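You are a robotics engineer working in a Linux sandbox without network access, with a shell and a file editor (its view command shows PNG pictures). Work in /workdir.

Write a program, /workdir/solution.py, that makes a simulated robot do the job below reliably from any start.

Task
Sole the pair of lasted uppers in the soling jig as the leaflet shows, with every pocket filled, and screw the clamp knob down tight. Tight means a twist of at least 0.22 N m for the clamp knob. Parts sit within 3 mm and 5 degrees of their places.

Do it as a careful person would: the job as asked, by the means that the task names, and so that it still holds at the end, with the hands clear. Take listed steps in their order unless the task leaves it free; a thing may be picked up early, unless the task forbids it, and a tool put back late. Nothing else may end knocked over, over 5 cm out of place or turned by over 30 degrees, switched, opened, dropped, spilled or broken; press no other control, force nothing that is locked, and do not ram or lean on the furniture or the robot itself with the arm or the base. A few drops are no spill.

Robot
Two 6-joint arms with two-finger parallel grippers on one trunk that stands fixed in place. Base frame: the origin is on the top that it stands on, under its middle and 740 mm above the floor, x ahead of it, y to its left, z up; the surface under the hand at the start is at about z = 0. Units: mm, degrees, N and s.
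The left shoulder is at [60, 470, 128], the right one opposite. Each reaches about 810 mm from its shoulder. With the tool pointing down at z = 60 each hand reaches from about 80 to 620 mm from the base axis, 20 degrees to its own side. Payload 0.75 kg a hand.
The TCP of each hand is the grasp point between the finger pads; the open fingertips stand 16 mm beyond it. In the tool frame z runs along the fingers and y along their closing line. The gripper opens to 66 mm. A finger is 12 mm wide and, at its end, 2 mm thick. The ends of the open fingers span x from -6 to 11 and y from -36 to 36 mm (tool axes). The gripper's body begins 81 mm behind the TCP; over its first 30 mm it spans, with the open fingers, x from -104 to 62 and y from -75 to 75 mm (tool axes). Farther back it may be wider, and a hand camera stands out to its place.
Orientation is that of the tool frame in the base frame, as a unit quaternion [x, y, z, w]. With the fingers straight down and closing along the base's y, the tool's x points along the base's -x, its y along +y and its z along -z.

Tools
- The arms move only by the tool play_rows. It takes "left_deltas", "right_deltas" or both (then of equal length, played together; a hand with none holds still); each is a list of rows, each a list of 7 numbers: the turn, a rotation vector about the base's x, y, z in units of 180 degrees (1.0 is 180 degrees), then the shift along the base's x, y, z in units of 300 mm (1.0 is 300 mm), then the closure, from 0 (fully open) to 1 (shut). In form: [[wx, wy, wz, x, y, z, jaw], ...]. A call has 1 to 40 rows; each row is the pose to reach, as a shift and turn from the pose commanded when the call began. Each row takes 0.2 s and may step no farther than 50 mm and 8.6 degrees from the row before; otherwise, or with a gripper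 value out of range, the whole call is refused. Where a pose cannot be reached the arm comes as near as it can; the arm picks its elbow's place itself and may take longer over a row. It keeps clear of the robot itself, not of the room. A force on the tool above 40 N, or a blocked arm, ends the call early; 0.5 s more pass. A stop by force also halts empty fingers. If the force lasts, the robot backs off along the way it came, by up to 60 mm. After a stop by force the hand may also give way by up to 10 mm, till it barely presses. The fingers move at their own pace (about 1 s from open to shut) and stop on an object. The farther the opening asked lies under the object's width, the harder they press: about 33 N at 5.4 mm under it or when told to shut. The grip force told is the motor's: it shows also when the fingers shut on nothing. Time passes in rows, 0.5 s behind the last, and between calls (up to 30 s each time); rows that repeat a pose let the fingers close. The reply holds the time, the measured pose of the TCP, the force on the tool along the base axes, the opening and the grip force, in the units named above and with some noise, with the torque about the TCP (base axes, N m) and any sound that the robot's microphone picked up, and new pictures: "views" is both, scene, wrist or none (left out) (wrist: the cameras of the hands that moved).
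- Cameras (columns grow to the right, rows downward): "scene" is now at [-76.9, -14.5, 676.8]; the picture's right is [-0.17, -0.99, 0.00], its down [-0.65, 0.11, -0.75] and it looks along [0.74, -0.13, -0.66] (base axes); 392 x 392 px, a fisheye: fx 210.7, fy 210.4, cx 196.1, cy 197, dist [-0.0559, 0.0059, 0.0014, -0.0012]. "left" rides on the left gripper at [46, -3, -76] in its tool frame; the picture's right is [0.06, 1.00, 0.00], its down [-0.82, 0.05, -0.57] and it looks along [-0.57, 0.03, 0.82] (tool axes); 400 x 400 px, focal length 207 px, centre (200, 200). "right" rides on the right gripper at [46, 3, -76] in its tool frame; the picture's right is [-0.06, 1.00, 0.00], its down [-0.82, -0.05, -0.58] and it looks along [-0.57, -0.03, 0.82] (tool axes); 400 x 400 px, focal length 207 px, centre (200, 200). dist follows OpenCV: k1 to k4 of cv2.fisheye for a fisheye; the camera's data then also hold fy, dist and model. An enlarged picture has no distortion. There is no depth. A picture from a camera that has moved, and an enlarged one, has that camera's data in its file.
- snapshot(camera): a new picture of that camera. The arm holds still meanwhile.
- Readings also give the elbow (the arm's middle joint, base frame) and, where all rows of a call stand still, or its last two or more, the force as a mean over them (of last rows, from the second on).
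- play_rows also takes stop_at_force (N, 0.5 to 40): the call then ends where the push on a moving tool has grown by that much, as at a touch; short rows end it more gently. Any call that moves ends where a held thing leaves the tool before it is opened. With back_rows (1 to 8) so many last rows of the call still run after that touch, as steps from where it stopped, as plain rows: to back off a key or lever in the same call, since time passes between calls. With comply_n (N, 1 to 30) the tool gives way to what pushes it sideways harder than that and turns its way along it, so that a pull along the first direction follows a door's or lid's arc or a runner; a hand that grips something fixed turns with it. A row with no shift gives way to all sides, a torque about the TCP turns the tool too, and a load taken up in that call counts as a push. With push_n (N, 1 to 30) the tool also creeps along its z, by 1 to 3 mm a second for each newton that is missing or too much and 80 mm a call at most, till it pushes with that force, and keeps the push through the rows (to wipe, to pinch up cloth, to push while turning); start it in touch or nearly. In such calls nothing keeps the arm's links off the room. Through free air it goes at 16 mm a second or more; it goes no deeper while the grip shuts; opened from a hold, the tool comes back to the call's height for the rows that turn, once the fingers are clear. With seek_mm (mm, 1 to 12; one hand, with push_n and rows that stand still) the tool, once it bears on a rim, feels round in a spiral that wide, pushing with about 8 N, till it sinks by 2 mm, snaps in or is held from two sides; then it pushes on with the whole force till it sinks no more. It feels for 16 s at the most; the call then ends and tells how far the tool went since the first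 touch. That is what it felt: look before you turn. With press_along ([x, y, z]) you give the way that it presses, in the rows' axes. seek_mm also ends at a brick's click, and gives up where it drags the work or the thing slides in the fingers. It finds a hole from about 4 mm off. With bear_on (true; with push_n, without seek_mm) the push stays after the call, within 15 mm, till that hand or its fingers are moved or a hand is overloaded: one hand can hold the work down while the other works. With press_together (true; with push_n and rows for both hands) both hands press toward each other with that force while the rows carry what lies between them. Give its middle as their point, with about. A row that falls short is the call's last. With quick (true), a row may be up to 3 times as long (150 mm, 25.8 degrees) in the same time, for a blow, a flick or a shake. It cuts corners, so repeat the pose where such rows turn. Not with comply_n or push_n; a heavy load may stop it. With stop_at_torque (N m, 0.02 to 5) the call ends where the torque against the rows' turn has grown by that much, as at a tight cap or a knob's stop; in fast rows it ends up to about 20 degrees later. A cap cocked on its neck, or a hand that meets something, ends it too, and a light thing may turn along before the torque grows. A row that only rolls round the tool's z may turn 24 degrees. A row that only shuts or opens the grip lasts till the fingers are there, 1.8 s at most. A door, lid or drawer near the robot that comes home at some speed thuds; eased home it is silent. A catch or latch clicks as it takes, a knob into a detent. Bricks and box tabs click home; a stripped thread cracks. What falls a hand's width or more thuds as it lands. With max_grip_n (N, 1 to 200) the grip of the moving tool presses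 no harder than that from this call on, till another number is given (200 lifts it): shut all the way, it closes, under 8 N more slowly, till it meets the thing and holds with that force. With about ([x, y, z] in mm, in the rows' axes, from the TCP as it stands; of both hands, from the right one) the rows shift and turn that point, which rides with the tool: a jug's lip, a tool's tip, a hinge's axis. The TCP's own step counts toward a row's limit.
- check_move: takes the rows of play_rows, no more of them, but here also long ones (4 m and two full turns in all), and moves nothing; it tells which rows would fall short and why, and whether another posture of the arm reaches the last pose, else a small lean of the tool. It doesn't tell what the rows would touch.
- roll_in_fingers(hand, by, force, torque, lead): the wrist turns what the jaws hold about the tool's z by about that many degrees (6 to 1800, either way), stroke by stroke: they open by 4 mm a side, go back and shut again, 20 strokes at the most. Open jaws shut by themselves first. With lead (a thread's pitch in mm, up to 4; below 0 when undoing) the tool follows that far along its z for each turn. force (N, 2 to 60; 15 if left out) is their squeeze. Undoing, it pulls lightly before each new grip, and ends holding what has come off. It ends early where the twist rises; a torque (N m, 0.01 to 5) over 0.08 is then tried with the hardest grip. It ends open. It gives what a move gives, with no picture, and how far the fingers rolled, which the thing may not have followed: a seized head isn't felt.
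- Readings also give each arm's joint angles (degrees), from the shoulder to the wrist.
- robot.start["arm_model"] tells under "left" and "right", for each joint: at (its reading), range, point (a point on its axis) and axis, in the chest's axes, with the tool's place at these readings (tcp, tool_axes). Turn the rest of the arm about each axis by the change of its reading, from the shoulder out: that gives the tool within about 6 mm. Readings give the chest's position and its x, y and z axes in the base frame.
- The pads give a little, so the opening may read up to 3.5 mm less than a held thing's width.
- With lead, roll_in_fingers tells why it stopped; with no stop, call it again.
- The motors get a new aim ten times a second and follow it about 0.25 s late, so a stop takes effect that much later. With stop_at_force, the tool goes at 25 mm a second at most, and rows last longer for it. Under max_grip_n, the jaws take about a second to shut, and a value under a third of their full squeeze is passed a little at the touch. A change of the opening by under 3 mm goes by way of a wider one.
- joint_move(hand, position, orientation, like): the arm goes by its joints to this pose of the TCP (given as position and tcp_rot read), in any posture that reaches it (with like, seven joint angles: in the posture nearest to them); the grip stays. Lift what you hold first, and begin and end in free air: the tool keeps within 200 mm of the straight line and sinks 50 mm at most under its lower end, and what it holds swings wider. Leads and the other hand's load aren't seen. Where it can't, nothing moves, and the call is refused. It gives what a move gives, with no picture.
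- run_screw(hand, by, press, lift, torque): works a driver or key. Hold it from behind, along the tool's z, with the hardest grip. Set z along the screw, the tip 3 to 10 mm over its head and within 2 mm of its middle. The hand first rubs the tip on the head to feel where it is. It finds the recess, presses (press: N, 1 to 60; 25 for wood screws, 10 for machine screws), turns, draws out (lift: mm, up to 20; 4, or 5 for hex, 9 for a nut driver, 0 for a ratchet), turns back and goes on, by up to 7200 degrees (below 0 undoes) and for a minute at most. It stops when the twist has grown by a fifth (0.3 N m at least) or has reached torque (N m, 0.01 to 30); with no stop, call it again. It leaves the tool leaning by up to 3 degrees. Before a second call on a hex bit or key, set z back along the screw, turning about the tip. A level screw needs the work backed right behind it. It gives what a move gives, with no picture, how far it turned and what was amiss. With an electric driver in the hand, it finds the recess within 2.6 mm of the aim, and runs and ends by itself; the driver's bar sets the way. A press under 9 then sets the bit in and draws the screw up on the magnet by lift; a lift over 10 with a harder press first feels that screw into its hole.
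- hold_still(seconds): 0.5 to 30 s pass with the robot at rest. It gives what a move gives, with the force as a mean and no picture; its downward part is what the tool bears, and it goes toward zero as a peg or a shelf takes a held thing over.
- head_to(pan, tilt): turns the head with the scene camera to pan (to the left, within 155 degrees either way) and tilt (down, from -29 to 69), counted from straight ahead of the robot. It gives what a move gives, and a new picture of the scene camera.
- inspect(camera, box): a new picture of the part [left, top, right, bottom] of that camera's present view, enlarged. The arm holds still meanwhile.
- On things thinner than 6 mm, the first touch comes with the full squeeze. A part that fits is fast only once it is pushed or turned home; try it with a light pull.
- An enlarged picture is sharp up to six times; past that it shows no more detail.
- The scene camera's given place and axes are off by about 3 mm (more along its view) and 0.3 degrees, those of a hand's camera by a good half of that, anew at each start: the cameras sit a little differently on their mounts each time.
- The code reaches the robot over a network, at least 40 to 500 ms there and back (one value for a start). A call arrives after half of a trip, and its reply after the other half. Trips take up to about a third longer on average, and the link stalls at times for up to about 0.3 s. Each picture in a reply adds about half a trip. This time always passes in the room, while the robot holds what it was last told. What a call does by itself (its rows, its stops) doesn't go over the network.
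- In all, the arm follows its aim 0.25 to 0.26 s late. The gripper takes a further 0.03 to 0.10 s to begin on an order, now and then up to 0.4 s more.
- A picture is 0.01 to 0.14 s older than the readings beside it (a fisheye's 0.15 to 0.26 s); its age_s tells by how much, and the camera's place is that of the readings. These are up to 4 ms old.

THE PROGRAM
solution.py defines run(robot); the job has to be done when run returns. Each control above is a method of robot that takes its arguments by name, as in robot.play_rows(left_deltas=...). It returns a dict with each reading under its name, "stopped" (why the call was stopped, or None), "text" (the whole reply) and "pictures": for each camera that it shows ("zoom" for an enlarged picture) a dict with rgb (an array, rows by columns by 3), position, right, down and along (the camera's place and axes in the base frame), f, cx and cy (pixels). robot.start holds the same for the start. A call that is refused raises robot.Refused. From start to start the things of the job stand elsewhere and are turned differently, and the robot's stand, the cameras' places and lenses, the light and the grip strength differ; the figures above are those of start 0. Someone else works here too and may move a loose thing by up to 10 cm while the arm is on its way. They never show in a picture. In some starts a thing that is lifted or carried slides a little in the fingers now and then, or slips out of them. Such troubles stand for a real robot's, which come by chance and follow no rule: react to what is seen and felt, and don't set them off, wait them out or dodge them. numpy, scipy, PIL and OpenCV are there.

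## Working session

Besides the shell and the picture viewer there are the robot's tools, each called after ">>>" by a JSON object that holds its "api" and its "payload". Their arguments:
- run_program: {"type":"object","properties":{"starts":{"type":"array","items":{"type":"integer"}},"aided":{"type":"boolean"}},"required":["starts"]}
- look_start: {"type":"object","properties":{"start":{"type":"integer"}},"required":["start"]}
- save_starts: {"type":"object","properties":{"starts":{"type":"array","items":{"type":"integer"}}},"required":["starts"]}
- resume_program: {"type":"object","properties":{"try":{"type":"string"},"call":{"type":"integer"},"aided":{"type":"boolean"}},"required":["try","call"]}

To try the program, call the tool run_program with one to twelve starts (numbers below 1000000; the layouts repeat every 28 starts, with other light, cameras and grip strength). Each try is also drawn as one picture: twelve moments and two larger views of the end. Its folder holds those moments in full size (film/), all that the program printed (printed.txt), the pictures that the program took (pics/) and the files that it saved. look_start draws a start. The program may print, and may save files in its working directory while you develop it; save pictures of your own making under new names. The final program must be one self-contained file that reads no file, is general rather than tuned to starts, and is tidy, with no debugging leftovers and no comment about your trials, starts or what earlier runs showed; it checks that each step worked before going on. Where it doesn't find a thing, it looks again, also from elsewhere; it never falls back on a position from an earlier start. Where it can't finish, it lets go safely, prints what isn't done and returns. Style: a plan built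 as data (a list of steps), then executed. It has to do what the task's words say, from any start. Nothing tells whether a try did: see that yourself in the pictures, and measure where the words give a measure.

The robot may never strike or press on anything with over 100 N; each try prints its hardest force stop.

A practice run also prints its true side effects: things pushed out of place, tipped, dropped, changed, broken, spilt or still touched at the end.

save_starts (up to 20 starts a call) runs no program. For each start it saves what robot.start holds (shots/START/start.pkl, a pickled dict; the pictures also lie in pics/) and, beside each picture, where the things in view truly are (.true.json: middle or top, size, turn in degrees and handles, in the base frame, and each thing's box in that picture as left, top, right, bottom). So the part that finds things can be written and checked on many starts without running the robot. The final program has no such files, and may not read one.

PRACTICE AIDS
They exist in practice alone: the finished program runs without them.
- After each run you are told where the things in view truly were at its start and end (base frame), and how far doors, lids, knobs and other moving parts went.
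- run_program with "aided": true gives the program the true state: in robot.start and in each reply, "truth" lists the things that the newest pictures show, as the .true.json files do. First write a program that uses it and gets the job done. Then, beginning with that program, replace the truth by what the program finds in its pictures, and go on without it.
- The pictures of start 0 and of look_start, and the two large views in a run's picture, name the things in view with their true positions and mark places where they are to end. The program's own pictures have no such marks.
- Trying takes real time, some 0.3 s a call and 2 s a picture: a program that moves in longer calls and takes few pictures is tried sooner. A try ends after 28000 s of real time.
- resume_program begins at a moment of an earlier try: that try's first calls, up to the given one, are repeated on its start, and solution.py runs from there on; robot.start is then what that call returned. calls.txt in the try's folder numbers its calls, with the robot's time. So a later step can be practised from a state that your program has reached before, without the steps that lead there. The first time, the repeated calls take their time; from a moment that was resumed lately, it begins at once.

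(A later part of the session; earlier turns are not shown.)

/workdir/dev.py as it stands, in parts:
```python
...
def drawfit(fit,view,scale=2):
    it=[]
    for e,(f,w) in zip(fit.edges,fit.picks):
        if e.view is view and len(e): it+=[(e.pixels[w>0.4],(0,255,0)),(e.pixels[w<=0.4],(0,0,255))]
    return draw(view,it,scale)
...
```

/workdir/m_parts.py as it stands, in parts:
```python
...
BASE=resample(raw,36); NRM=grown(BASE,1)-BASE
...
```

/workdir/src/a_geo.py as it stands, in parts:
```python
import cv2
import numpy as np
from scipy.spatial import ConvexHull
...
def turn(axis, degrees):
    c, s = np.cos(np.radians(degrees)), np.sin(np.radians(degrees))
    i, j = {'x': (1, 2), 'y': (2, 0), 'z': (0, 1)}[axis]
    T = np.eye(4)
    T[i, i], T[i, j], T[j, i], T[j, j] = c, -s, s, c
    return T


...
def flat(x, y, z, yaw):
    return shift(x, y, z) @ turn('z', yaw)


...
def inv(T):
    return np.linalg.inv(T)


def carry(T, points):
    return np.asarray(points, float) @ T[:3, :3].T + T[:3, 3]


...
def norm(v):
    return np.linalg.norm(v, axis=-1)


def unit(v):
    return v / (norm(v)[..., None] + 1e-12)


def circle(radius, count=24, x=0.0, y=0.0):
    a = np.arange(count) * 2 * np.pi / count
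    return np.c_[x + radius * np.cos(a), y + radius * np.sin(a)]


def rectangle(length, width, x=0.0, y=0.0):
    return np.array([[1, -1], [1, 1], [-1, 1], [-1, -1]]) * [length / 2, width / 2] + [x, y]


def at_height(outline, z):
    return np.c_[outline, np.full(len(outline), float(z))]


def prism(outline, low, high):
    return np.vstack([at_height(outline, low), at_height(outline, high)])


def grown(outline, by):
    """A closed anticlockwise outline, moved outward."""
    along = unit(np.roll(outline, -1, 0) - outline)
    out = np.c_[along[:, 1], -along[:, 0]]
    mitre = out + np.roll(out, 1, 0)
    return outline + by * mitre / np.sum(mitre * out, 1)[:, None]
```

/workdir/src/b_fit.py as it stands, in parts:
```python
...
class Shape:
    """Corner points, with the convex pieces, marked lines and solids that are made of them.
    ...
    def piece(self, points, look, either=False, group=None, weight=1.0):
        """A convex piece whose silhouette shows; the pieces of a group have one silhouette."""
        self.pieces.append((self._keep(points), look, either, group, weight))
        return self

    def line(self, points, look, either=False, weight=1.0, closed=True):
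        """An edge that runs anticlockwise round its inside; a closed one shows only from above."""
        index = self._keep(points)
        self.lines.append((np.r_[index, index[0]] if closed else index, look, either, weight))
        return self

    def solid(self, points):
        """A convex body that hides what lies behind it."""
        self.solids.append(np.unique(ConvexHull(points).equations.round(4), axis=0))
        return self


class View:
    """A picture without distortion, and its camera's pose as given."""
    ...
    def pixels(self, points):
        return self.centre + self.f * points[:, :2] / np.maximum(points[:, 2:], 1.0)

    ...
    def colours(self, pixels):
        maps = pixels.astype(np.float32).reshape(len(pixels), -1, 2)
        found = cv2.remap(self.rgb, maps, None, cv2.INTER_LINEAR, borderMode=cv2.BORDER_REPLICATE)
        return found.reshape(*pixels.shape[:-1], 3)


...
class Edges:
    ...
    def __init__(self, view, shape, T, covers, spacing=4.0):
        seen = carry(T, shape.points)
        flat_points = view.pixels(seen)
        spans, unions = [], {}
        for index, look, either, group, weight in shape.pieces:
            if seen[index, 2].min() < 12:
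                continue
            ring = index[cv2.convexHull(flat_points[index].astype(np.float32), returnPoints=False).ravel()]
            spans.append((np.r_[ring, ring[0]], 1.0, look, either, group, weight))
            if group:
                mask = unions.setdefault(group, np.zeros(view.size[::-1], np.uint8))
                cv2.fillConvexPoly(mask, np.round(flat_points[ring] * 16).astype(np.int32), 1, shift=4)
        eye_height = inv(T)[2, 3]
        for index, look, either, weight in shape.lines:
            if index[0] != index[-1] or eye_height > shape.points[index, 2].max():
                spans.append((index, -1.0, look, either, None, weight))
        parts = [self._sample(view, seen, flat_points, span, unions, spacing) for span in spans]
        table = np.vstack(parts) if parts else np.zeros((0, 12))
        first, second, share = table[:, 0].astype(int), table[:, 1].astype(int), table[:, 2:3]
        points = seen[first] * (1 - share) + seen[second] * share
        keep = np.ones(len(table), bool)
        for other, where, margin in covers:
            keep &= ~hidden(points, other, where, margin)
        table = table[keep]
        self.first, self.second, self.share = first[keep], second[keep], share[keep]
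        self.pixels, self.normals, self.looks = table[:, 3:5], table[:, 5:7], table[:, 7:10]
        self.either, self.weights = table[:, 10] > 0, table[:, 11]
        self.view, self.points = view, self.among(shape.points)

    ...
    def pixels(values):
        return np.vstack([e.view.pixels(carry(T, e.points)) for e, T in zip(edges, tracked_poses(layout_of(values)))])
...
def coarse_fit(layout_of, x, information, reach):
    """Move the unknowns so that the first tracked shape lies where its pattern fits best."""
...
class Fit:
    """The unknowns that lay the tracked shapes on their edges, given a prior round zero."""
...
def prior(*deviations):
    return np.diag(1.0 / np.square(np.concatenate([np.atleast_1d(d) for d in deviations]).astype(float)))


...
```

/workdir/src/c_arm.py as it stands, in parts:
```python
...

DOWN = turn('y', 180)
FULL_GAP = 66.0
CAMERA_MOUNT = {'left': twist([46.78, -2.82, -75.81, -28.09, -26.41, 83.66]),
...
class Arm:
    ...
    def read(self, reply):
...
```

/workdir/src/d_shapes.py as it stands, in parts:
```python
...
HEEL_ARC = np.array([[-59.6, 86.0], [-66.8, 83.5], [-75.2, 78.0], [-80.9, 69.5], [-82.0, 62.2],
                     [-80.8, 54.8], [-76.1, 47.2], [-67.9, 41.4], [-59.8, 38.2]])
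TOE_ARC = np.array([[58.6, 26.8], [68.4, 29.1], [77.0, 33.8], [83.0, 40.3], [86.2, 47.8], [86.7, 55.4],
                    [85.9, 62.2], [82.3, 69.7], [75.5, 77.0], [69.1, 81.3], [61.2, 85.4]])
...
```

View /tmp/m.png

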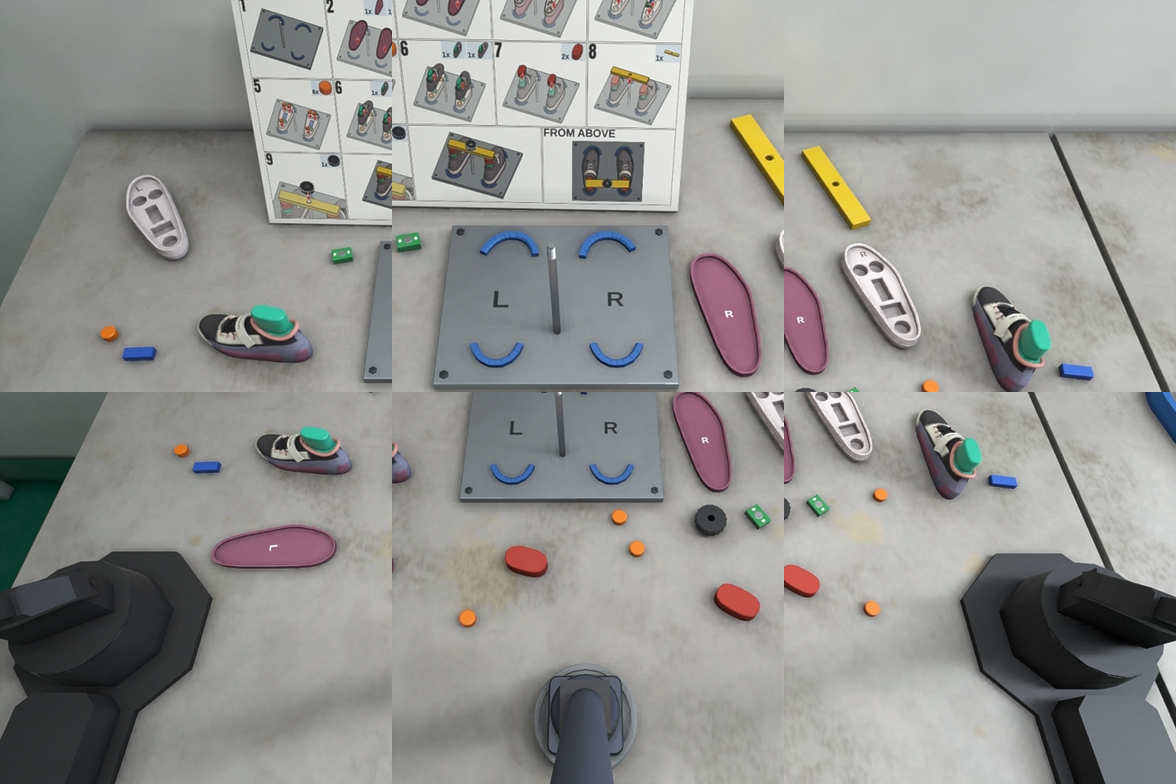

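View /tmp/n.png

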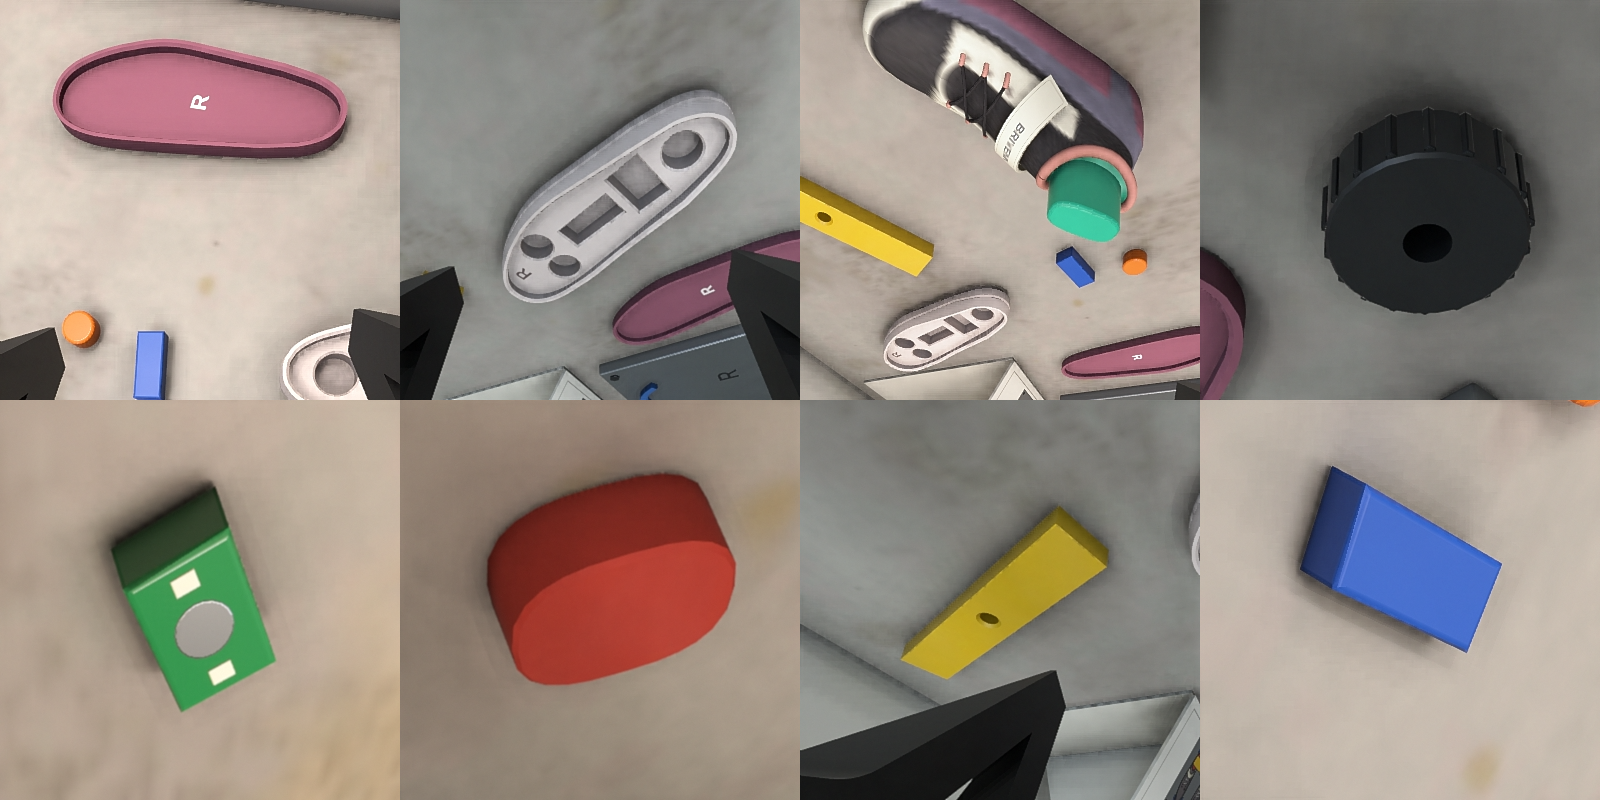

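```bash
cd /workdir && cat > m_seat.py <<'E'
exec(open('m_parts.py').read().split("if __name__")[0])
from scipy.optimize import least_squares
pm=pickle.load(open('model_midsole.pkl','rb')); po=pickle.load(open('model_outsole.pkl','rb'))
M=BASE+NRM*pm['d'][:,None]; Ou=BASE+NRM*po['d'][:,None]
def sd(poly,P): return np.array([-cv2.pointPolygonTest((poly*100).astype(np.float32),tuple(map(float,p*100)),True)/100 for p in P])
def mv(x,P): return carry(flat(x[0],x[1],0,x[2]),at_height(P,0))[:,:2]
r=least_squares(lambda x:sd(M,mv(x,Ou))-x[3],np.zeros(4),diff_step=None,x_scale=1,jac='3-point') 
import scipy.optimize as so
f=lambda x:np.sum((sd(M,mv(x,Ou))-x[3])**2); r=so.minimize(f,np.ones(4)*.3,method='Nelder-Mead'); print('outsole in midsole frame',r.x,(sd(M,mv(r.x,Ou))-r.x[3]).round(1))
O2=mv(r.x,Ou)
A=np.vstack([HEEL_ARC,TOE_ARC])
for nm,P in(('mid',M),('out',O2)):
    f=lambda x:np.sum((sd(mv(x,P),A)-x[3])**2); r=so.minimize(f,np.array([2,62,.3,5]),method='Nelder-Mead'); print(nm,'in jig',r.x,(sd(mv(r.x,P),A)-r.x[3]).round(1))
print(M.round(1).tolist()); print(M.min(0),M.max(0))
for x in range(-60,50,10):
    up=M[M[:,1]>-3]; lo=M[M[:,1]<-3]; up=up[np.argsort(up[:,0])]; lo=lo[np.argsort(lo[:,0])]
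    g=lambda P,x:np.interp(x,P[:,0],P[:,1]); print(x,round(g(up,x),1),round(g(lo,x),1),'w',round(g(up,x)-g(lo,x),1),'slopes',np.degrees(np.arctan([(g(up,x+5)-g(up,x-5))/10,(g(lo,x+5)-g(lo,x-5))/10])).round(1))
st=pickle.load(open('shots/0/start.pkl','rb')); print(st['arm_model']['left']['range'],st['arm_model']['right']['range'])
E
python m_seat.py
```

```text
outsole in midsole frame [-0.06  0.28  0.71  0.94] [-0.   0.   0.  -0.1 -0.2 -0.2  0.   0.2  0.3  0.2  0.2  0.3  0.2 -0.  -0.2 -0.2 -0.4 -0.2 -0.1  0.   0.3  0.2  0.2  0.2  0.1  0.2  0.2  0.1 -0.2 -0.3 -0.2  0.1 -0.1 -0.1 -0.3 -0.1]
mid in jig [ 2.36 62.1  -0.11  5.99] [-0.1  0.  -0.1  0.1 -0.1  0.   0.1 -0.2  0.   0.2  0.2  0.  -0.1 -0.1 -0.3  0.   0.   0.3  0.1 -0. ]
out in jig [ 2.43 62.01 -0.15  5.19] [-0.1 -0.1 -0.1  0.3  0.1  0.2  0.1 -0.3 -0.1 -0.3 -0.   0.1  0.1  0.1 -0.   0.2  0.1  0.1 -0.2 -0.2]
[[-77.1, -6.8], [-73.2, -11.9], [-66.3, -16.5], [-54.7, -20.0], [-43.0, -22.4], [-30.2, -23.8], [-16.4, -25.1], [-2.4, -26.4], [11.6, -27.7], [25.6, -29.1], [38.9, -29.9], [48.6, -29.9], [58.7, -28.7], [66.9, -26.1], [73.1, -22.0], [76.7, -17.0], [78.5, -11.6], [78.7, -5.1], [77.0, 1.5], [72.9, 7.3], [65.0, 13.3], [54.1, 19.1], [42.6, 23.4], [30.7, 26.7], [20.5, 28.0], [11.2, 27.9], [-1.9, 26.5], [-15.8, 24.9], [-29.6, 23.8], [-42.0, 22.4], [-53.3, 20.1], [-65.0, 16.8], [-73.0, 12.1], [-76.9, 7.0], [-78.5, 2.2], [-78.4, -1.9]]
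[-78.55 -29.88] [78.75 28.02]
-60 18.2 -18.4 w 36.6 slopes [ 16.  -16.6]
-50 20.8 -20.9 w 41.7 slopes [ 12.4 -11.8]
-40 22.7 -22.7 w 45.4 slopes [ 7.8 -7.6]
-30 23.7 -23.9 w 47.6 slopes [ 5.5 -5.8]
-20 24.6 -24.7 w 49.3 slopes [ 4.9 -5.2]
-10 25.6 -25.7 w 51.3 slopes [ 6.5 -5.5]
0 26.7 -26.6 w 53.3 slopes [ 6.1 -5.3]
10 27.8 -27.6 w 55.3 slopes [ 4.  -5.3]
20 28.0 -28.5 w 56.5 slopes [-2.8 -5.5]
30 26.8 -29.3 w 56.1 slopes [-11.   -3.6]
40 24.1 -29.9 w 54.0 slopes [-16.8  -1.4]
[[-175.0, 175.0], [-104.0, 70.0], [0.0, 0.0], [2.0, 178.0], [-175.0, 175.0], [-105.0, 126.0], [-175.0, 175.0]] [[-175.0, 175.0], [-104.0, 70.0], [0.0, 0.0], [2.0, 178.0], [-175.0, 175.0], [-105.0, 126.0], [-175.0, 175.0]]
```

```bash
cd /workdir && python - <<'E'
import json,glob
for s in range(20):
    d=json.load(open(f'shots/{s}/pics/000_scene.true.json'))
    if s==0: print(d.keys(), {t['name'] for t in d['things']}, [ (k,d[k]) for k in d if k!='things'])
    for c in('scene','left','right'):
      d=json.load(open(f'shots/{s}/pics/000_{c}.true.json'))
      for t in d['things']:
        if not any(k in t['name'] for k in('sole','upper','pad','light','shank','cap','bar','knob')): print(s,c,t)
E
```

```text
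dict_keys(['time_s', 'things']) {'left midsole', 'press cap', 'left outsole', 'right midsole', 'arch shank', 'lasted right upper', 'heel light', 'cushion pad', 'right outsole', 'lasted left upper'} [('time_s', 0.0)]
10 scene {'name': 'soling leaflet', 'centre': [547.0, -18.0, 133.0], 'size': [420.0, 193.0, 265.0], 'yaw': -91.0, 'tilt': 0, 'foot_top_z': [0.0, 265.0], 'box': [165, 79, 285, 164]}
10 left {'name': 'soling leaflet', 'centre': [547.0, -18.0, 133.0], 'size': [420.0, 193.0, 265.0], 'yaw': -91.0, 'tilt': 0, 'foot_top_z': [0.0, 265.0], 'box': [0, 154, 202, 365]}
10 right {'name': 'soling leaflet', 'centre': [547.0, -18.0, 133.0], 'size': [420.0, 193.0, 265.0], 'yaw': -91.0, 'tilt': 0, 'foot_top_z': [0.0, 265.0], 'box': [132, 180, 383, 352]}
16 scene {'name': 'soling leaflet', 'centre': [589.0, 4.0, 133.0], 'size': [420.0, 193.0, 265.0], 'yaw': -91.0, 'tilt': 0, 'foot_top_z': [0.0, 265.0], 'box': [155, 89, 267, 167]}
16 left {'name': 'soling leaflet', 'centre': [589.0, 4.0, 133.0], 'size': [420.0, 193.0, 265.0], 'yaw': -91.0, 'tilt': 0, 'foot_top_z': [0.0, 265.0], 'box': [0, 186, 232, 377]}
16 right {'name': 'soling leaflet', 'centre': [589.0, 4.0, 133.0], 'size': [420.0, 193.0, 265.0], 'yaw': -91.0, 'tilt': 0, 'foot_top_z': [0.0, 265.0], 'box': [114, 202, 390, 391]}
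```

```bash
cd /workdir && cat > m_mos.py <<'E'
exec(open('dev.py').read())
ims=[]
for s in (0,3,5,10,11,13,14,17):
    d=pickle.load(open(f'runs/012_start{s}/log.pkl','rb')); V=[View(p) for p in d['pics']]
    X,Y=np.meshgrid(np.arange(800,-20,-3.),np.arange(700,-700,-3.),indexing='ij'); P=np.c_[X.ravel(),Y.ravel(),np.zeros(X.size)]
    out=np.zeros((*X.shape,3),np.float32); best=np.zeros(X.shape)
    for v in V:
        px=v.pixels(carry(inv(v.given),P)).reshape(*X.shape,2); m=np.minimum(px,v.size-1-px).min(2); c=v.colours(px); out[m>best]=c[m>best]; best=np.maximum(best,m)
    ims.append(out[...,::-1].astype(np.uint8))
cv2.imwrite('/tmp/m.png',np.vstack([np.hstack(ims[i:i+2]) for i in range(0,8,2)]))
E
python m_mos.py
```

```text
(no output)
```

View /tmp/m.png

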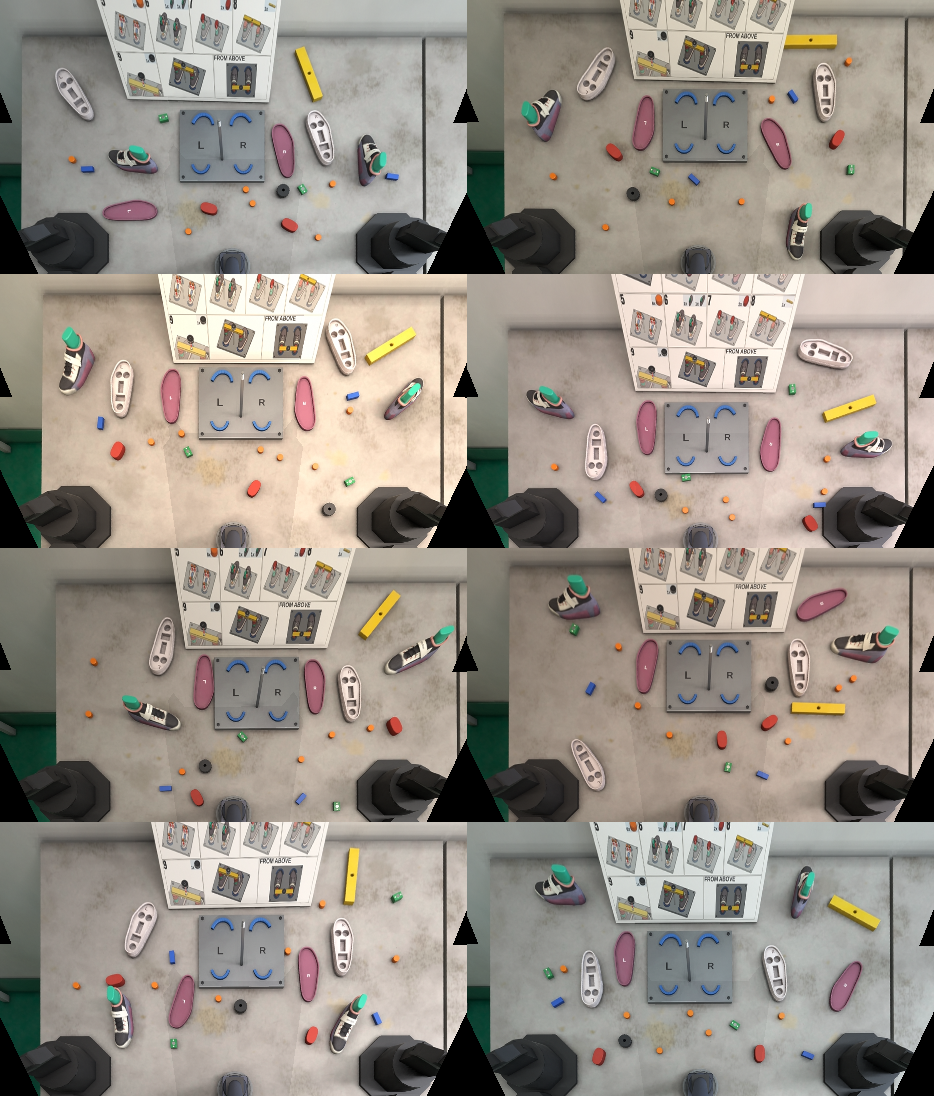

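```bash
cd /workdir && python - <<'E'
import re
s=open('src/a_geo.py').read()
s=s.replace("import cv2\n","from collections import namedtuple\n\nimport cv2\n",1)
s+='''

def oval(length, width, squareness, x=0.0, count=24):
    c = circle(1.0, count)
    return np.sign(c) * np.abs(c) ** (2 / squareness) * [length / 2, width / 2] + [x, 0]


def mirrored(points):
    """The same outline or line on the other side of the x axis, running the same way round."""
    points = np.array(points, float)[::-1]
    points[:, 1] *= -1
    return points


def band(outer, inner):
    return np.vstack([outer, outer[:1], inner[:1], inner[::-1]])


def bevelled(outline, height, bevel):
    return np.vstack([prism(outline, bevel, height - bevel), prism(grown(outline, -bevel), 0, height)])


def skin(corners, spacing):
    """Points all over the convex hull of these corners."""
    points = []
    for a, b, c in corners[ConvexHull(corners).simplices]:
        n = int(max(norm(b - a), norm(c - a), norm(c - b)) / spacing) + 1
        points += [a + (b - a) * i / n + (c - a) * j / n for i in range(n + 1) for j in range(n + 1 - i)]
    _, first = np.unique(np.round(np.array(points) / spacing), axis=0, return_index=True)
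    return np.vstack([corners, np.array(points)[first]])
'''
open('src/a_geo.py','w').write(s)

s=open('src/b_fit.py').read()
s=s.replace("""            spans.append((np.r_[ring, ring[0]], 1.0, look, either, group, weight))
            if group:""","""            if weight:
                spans.append((np.r_[ring, ring[0]], 1.0, look, either, group, weight))
            if group:""")
open('src/b_fit.py','w').write(s)
E
cat > src/d_shapes.py <<'E'


# ---------------------------------------------------------------- the hand, the jig and the parts

DARK, BRIGHT = (1 / 3, 1 / 3, 1 / 3), (-1 / 3, -1 / 3, -1 / 3)
BLUE, TEAL, GREEN = (1.0, 0.2, -0.9), (1.0, -0.7, -0.3), (0.6, -1.0, 0.4)
YELLOW, ORANGE, RED = (-0.4, -0.3, 0.7), (-0.7, 0.0, 0.7), (-1.0, 0.5, 0.5)
PINK, MAGENTA, DARK_BLUE = (-1.0, 0.6, 0.4), (-0.8, 1.0, -0.2), (1.0, 0.2, -0.3)

FINGERTIP = np.array([[8.4, 0.0, 17.7], [-1.3, 0.0, 16.3]])
FINGER_EDGE = np.array([[14.04, 14.82, -12], [8.41, 0.48, 17.67], [-1.23, -0.07, 16.27], [-21.52, 5.53, -40]])
FINGER_BLADE = np.vstack([FINGERTIP, FINGERTIP + [0, 2, 0], [[-26, 6, -52], [-26, 26, -52], [18, 4, -37], [18, 24, -37]]])
FINGER_ROOT = np.array([[x, y, z] for x, z in ((18, -37), (27, -43), (29, -54), (18, -80), (-26, -52), (-22, -80))
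                        for y in (4.5, 27)])
FINGERS = {side: Shape(2.5).line((FINGER_EDGE * [1, side, 1])[::side], DARK, closed=False)
           .solid(FINGER_BLADE * [1, side, 1]).solid(FINGER_ROOT * [1, side, 1]) for side in (-1, 1)}
FINGER_SKIN = np.vstack([skin(FINGER_BLADE, 2.5), skin(FINGER_ROOT, 6)])
BODY_SKIN = np.vstack([skin(prism(outline, low, high), 7) for outline, low, high in (
    (rectangle(46, 152), -105, -71), (rectangle(42, 24, 43), -100, -63),
    (rectangle(84, 46, -63), -140, -90), (circle(38, 8), -235, -105))])


def hand_points(gap):
    """Points on the hand, in the tool frame."""
    finger = FINGER_SKIN + [0, gap / 2, 0]
    return np.vstack([finger, finger * [1, -1, 1], BODY_SKIN])


Grip = namedtuple('Grip', 'x y yaw width tips cost')
Colour = namedtuple('Colour', 'hue saturation brightness')


class Kind:
    """One sort of thing, in its own frame with z = 0 at its underside.

    shapes: what the cameras see of it.  blocks: (outline, height), the room that it takes.
    grips: where the fingertips may close on it.  turns: the turns about z that leave it the same.
    colour and patch: the tint, relative to the table's, and the (outline, height) that it is found by.
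    """

    def __init__(self, name, shapes, blocks, grips=(), turns=(0,), colour=None, patch=None):
        self.name, self.shapes, self.blocks, self.grips, self.turns = name, shapes, blocks, grips, turns
        self.colour, self.patch = colour, patch or blocks[0]
        self.height = max(height for _, height in blocks)
        self.skin = skin(at_height(blocks[0][0], 0), 6, 'QJ')


ANY_TURN, HALF_TURN = tuple(range(0, 360, 15)), (0, 180)

PLATE_TOP = 12.0
STUD_X, STUD_RADIUS, STUD_TOP = -41.4, 3.8, 151.7
HEEL_ARC = np.array([[-59.6, 86.0], [-66.8, 83.5], [-75.2, 78.0], [-80.9, 69.5], [-82.0, 62.2],
                     [-80.8, 54.8], [-76.1, 47.2], [-67.9, 41.4], [-59.8, 38.2]])
TOE_ARC = np.array([[58.6, 26.8], [68.4, 29.1], [77.0, 33.8], [83.0, 40.3], [86.2, 47.8], [86.7, 55.4],
                    [85.9, 62.2], [82.3, 69.7], [75.5, 77.0], [69.1, 81.3], [61.2, 85.4]])
JIG_LETTERS = ([[10.9, 69.5], [-10.7, 69.4], [-11.1, 53.2], [-7.3, 53.4], [-7.3, 65.1], [10.9, 65.1]],
               [[9.2, -54.2], [-9.0, -54.1], [-9.3, -57.9], [-2.1, -57.9], [-2.7, -62.8], [-9.0, -66.8], [-10.5, -72.5],
                [-2.0, -66.5], [1.0, -69.5], [4.6, -70.3], [7.8, -68.7], [9.6, -64.5]])
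LEFT_SOLE = np.array([
    [-77.1, -6.8], [-73.2, -11.9], [-66.3, -16.5], [-54.7, -20.0], [-43.0, -22.4], [-30.2, -23.8], [-16.4, -25.1],
    [-2.4, -26.4], [11.6, -27.7], [25.6, -29.1], [38.9, -29.9], [48.6, -29.9], [58.7, -28.7], [66.9, -26.1],
    [73.1, -22.0], [76.7, -17.0], [78.5, -11.6], [78.7, -5.1], [77.0, 1.5], [72.9, 7.3], [65.0, 13.3], [54.1, 19.1],
    [42.6, 23.4], [30.7, 26.7], [20.5, 28.0], [11.2, 27.9], [-1.9, 26.5], [-15.8, 24.9], [-29.6, 23.8], [-42.0, 22.4],
    [-53.3, 20.1], [-65.0, 16.8], [-73.0, 12.1], [-76.9, 7.0], [-78.5, 2.2], [-78.4, -1.9]])
SOLE_WIDTHS = ((-25, 48.5), (-12, 50.9), (0, 53.3), (12, 55.7))
OUTSOLE_FLOOR, MIDSOLE_BED, POCKET_DEPTH = 3.0, 17.0, 10.0
ROUND_POCKETS, LIGHT_POCKET, SHANK_POCKET = ((-53.95, 0.0), (40.17, 8.16), (40.17, -14.11)), (-28.1, 0.0), (4.8, 0.0)
NECK_X, NECK_TOP = -44.5, 82.3


def jig_kind():
    arcs, plate, stud = Shape(), Shape(-1.0), Shape()
    outline = rectangle(207.7, 248.1)
    blocks = [(outline, PLATE_TOP), (circle(STUD_RADIUS + 1, 12, STUD_X), STUD_TOP + 2)]
    for middle in (HEEL_ARC, TOE_ARC, mirrored(HEEL_ARC), mirrored(TOE_ARC)):
        along = unit(np.gradient(middle, axis=0))
        out = np.c_[along[:, 1], -along[:, 0]]
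        blocks.append((np.vstack([middle + 4.2 * out, (middle - 4.2 * out)[::-1]]), PLATE_TOP + 6))
        for k in range(len(middle) - 1):
            m, n = middle[k:k + 2], out[k:k + 2]
            arcs.piece(np.vstack([prism(m + 4.16 * n, PLATE_TOP, PLATE_TOP + 5.86), prism(m - 4.16 * n, PLATE_TOP, PLATE_TOP + 4.16),
                                  at_height(m - 2.46 * n, PLATE_TOP + 5.86)]), DARK_BLUE, group='arcs')
    plate.line(at_height(outline, PLATE_TOP), DARK, True, 0.5).solid(prism(outline, -5, PLATE_TOP))
    for x, y in rectangle(188, 228):
        plate.piece(prism(circle(4.83, 6, x, y), PLATE_TOP, PLATE_TOP + 1.5), DARK)
    for letter in JIG_LETTERS:
        plate.line(at_height(letter, PLATE_TOP), DARK)
    rod = prism(circle(STUD_RADIUS, 16, STUD_X), PLATE_TOP, STUD_TOP)
    return Kind('jig', [arcs, plate, stud.piece(rod, DARK, True).solid(rod)], blocks)


def leaflet_kind(lean=0.43):
    """The leaflet leans back from its lower edge, whose middle is its origin."""
    corners = np.array([[250 * lean, 210, 250], [0, 210, 0], [0, -210, 0], [250 * lean, -210, 250]])
    sheet = Shape().line(corners, BRIGHT, closed=False).solid(np.vstack([corners, corners + [20, 0, 0]]))
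    steps = [(rectangle(196 - z * lean, 424, 97 + z * lean / 2), z + 10) for z in range(0, 270, 10)]
    return Kind('leaflet', [sheet], steps)


def sided(side, points):
    return np.array(points, float) if side == 'left' else mirrored(points)


def sole_grips(extra, tips):
    return [Grip(x, 0, yaw, width + extra, tips, abs(x) / 25) for x, width in SOLE_WIDTHS for yaw in HALF_TURN]


def outsole_kind(side):
    outline = sided(side, grown(LEFT_SOLE, 0.94))
    inner, body = grown(outline, -2.7), prism(outline, 0.8, 8.5)
    shape = Shape(0.3).piece(body, MAGENTA).line(at_height(inner, 6.6), DARK, weight=0.5).solid(prism(outline, 0, OUTSOLE_FLOOR))
    return Kind(side + ' outsole', [shape], [(outline, OUTSOLE_FLOOR), (band(outline, inner), 9)], sole_grips(1.9, 2.5),
                colour=Colour(28, 0.22, (-1.6, 0.2)), patch=(outline, 6))


def midsole_kind(side):
    outline = sided(side, LEFT_SOLE)
    inner, shape = grown(outline, -3.17), Shape(-0.3)
    for pocket in [circle(9.55, 20, *centre) for centre in ROUND_POCKETS] + [rectangle(19.1, 26.9, *LIGHT_POCKET),
                                                                             rectangle(34.9, 15.0, *SHANK_POCKET)]:
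        shape.line(at_height(sided(side, pocket), MIDSOLE_BED), DARK)
    shape.line(at_height(inner, 22.8), DARK, weight=0.5).line(at_height(outline, 22.8), BRIGHT)
    shape.solid(prism(grown(outline, 0.5), -1, MIDSOLE_BED))
    return Kind(side + ' midsole', [shape], [(outline, MIDSOLE_BED), (band(outline, inner), 22.8)], sole_grips(0, 13),
                colour=Colour(None, 0.3, (0.08, 2.0)), patch=(outline, 18))


def upper_kind(side):
    base, neck = sided(side, grown(LEFT_SOLE, -4)), oval(38.6, 18.4, 2.87, NECK_X)
    peg = np.vstack([prism(neck, 50, NECK_TOP - 1.6), at_height(grown(neck, -1.6), NECK_TOP)])
    ring, angle = oval(49.8, 25.1, 2.3, -45.7, 16), np.arange(16) * np.pi / 8
    rise = 55.5 + 2.2 * np.cos(angle) + 5.3 * np.cos(2 * angle)
    collar = np.vstack([np.c_[grown(ring, 3 * c), rise + 3 * s] for c, s in circle(1.0, 12)[[-2, -1, 0, 1, 2, 3]]])
    strap = ([[-16.9, 17.5, 46.3], [-9.7, 8.6, 55.3], [-8.0, 0, 57.4], [-10.0, -9.0, 55.0], [-17.7, -17.5, 45.3]],
             [[-2.7, -18.2, 41.0], [3.5, -9.7, 48.4], [5.1, 0, 50.3], [3.6, 9.2, 48.5], [-2.6, 18.6, 41.7]])
    toe = sided(side, [[49.8, -24.9, 13.0], [60.8, -20.8, 14.9], [68.5, -15.4, 15.1], [70.8, -8.5, 14.9],
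                       [69.2, -0.4, 14.8], [63.3, 6.2, 14.7], [52.8, 13.6, 14.3]])
    bulk = np.vstack([prism(base, 1, 10), toe, collar, *strap, [[-73, 0, 30], [-62, 14, 30], [-62, -14, 30]]])
    top = Shape(1).piece(peg, TEAL, group='neck').piece(np.c_[grown(ring, -2.1), rise], TEAL, group='neck', weight=0.3).solid(peg)
    body = Shape(1).piece(collar, PINK, weight=0.5).line(toe, DARK, closed=False).solid(bulk - [0, 0, 4])
    body.piece(prism(base, 1, 8), DARK, True, 'body', 0.5).piece(bulk, DARK, group='body', weight=0)
    for edge in strap:
        body.line(edge, BRIGHT, closed=False)
    blocks = [(base, 24), (oval(120, 48, 3, -16), 42), (oval(84, 38, 3, -34), 58), (grown(ring, 3), 64), (neck, NECK_TOP)]
    return Kind('lasted ' + side + ' upper', [top, body], blocks, [Grip(NECK_X, 0, yaw, 18.4, 67, 0) for yaw in HALF_TURN],
                colour=Colour(-173, 0.5, (-1.6, 0.4)), patch=(grown(neck, 3), 75))


def block_kind(name, outline, height, bevel, look, colour, turns, tips, hole=0.0):
    """A part that is one bevelled prism, held across its middle."""
    body = bevelled(outline, height, bevel)
    shape = Shape(1).piece(body, look).solid(body)
    if hole:
        shape.line(at_height(circle(hole), height - 0.5), DARK)
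    length, width = np.ptp(outline, axis=0)
    grips = [Grip(0, 0, 0, width, tips, 0)]
    if turns == HALF_TURN and length < 40:
        grips.append(Grip(0, 0, 90, length, tips, 0))
    return Kind(name, [shape], [(outline, height)], grips, turns, colour)


JIG, LEAFLET = jig_kind(), leaflet_kind()
OUTSOLE, MIDSOLE, UPPER = ({side: make(side) for side in SIDES} for make in (outsole_kind, midsole_kind, upper_kind))
SHANK = block_kind('arch shank', rectangle(33.8, 13.9), 10, 0.45, DARK_BLUE, Colour(124, 0.45, (-2, 0.3)), HALF_TURN, 4.5)
LIGHT = block_kind('heel light', rectangle(17.8, 25.7), 10, 0.7, GREEN, Colour(-153, 0.35, (-2, 0.3)), HALF_TURN, 4.5)
PAD = block_kind('cushion pad', circle(8.93), 10, 1.0, ORANGE, Colour(-57, 0.45, (-1.5, 0.4)), ANY_TURN, 4.5)
CAP = block_kind('press cap', oval(48.6, 28.3, 2.67), 18, 1.0, RED, Colour(-5, 0.5, (-2, 0.2)), HALF_TURN, 5)
BAR = block_kind('press bar', rectangle(155.5, 27.6), 12, 0.3, YELLOW, Colour(-84, 0.55, (-1.2, 0.6)), HALF_TURN, 2.5, 4.7)
KNOB = block_kind('clamp knob', circle(18), 18, 1.0, DARK, Colour(None, 0.4, (-4, -0.55)), ANY_TURN, 5, 4.4)
E
python - <<'E'
s=open('/workdir/src/a_geo.py').read()
s=s.replace("""def skin(corners, spacing):""","""def skin(corners, spacing):""").replace("ConvexHull(corners).simplices","ConvexHull(corners, qhull_options='QJ').simplices")
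open('/workdir/src/a_geo.py','w').write(s)
s=open('/workdir/src/d_shapes.py').read()
s=s.replace("self.skin = skin(at_height(blocks[0][0], 0), 6, 'QJ')","self.skin = skin(prism(blocks[0][0], 0, 3), 7) if grips else None")
s=s.replace("BLUE, TEAL, GREEN = (1.0, 0.2, -0.9), ","BLUE, TEAL, GREEN = (1.0, 0.2, -0.3), ").replace("PINK, MAGENTA, DARK_BLUE = (-1.0, 0.6, 0.4), (-0.8, 1.0, -0.2), (1.0, 0.2, -0.3)","PINK, MAGENTA = (-1.0, 0.6, 0.4), (-0.8, 1.0, -0.2)").replace("DARK_BLUE","BLUE")
open('/workdir/src/d_shapes.py','w').write(s)
s=open('/workdir/src/c_arm.py').read()
s=s.replace("DOWN = turn('y', 180)\n","SIDES = {'left': 1, 'right': -1}\nDOWN = turn('y', 180)\n")
open('/workdir/src/c_arm.py','w').write(s)
E
cat > m_leaf.py <<'E'
exec(open('dev.py').read())
ims=[]
for s in (0,3,5,10,11,13,14,17):
    d=pickle.load(open(f'runs/012_start{s}/log.pkl','rb')); V=[View(p) for p in d['pics']]
    view=V[4]
    lay = lambda x: [(view, s, inv(view.given) @ flat(370 + x[0], x[1], 0, x[2]), True) for s in JIG.shapes]
    x, _ = max((coarse_fit(lay, np.array([0, 0, a], float), prior(80, 80, .01), 110) for a in (-8, -4, 0, 4, 8)), key=lambda r: r[1])
    fit = Fit(lay, x, prior(80, 80, 10), (8, 4, 2)); J=flat(370+fit.x[0],fit.x[1],0,fit.x[2])
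    best=None
    for y in range(-100,101,15):
      for dx in(-8,0,8):
        lay=lambda x:[(v,LEAFLET.shapes[0],inv(v.given)@J@flat(141+x[0],x[1],0,x[2])@turn('y',x[3]),True) for v in V[3:]]
        f=Fit(lay,np.array([dx,y,0,0.]),prior(30,80,3,8),(10,5,3,2)); sc=np.dot(f.scores,f.counts)
        if best is None or sc>best[0]: best=(sc,f)
    print(s,fit.x,np.round(fit.scores,2),best[1].x,np.round(best[1].scores,2),best[1].counts)
    if s in(0,5): ims+=[drawfit(best[1],v,1) for v in V[3:][::-1]]
sheet(ims,3)
E
python m_leaf.py
```

```text
0 [-12.68  34.59   0.  ] [0.9  0.78 0.94] [ 1.18 70.5  -1.4   4.43] [0.   0.99 0.64] [0, 122, 85]
3 [ 47.95 -12.9   -0.27] [0.85 0.64 0.85] [-0.31  0.68 -1.15  3.14] [0.82 0.79 0.69] [62, 145, 55]
5 [ 36.89 -20.65  -0.19] [0.85 0.68 0.87] [-13.14  -9.05  -0.03   5.49] [0.79 0.98 0.98] [67, 130, 56]
10 [-66.37 -17.2    0.25] [0.77 0.64 0.89] [ 3.94  2.76 -0.87  6.7 ] [1. 1. 1.] [74, 148, 66]
11 [-10.32 -67.72   0.29] [0.9  0.74 0.96] [-0.27  0.41 -0.15  4.17] [0.64 0.92 0.87] [79, 129, 35]
13 [ 40.52 -23.52  -0.23] [0.9 0.7 0.9] [ -3.4  -14.52   0.66   4.02] [0.66 0.94 0.89] [66, 126, 52]
14 [ 36.51 -22.22   0.16] [0.83 0.59 0.92] [-1.81  9.31  1.11  9.45] [0.56 0.82 0.83] [61, 155, 58]
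17 [-9.28 32.83  0.19] [0.9  0.73 0.92] [-1.9   8.77  0.24  4.77] [0.85 0.96 0.73] [58, 135, 74]
```

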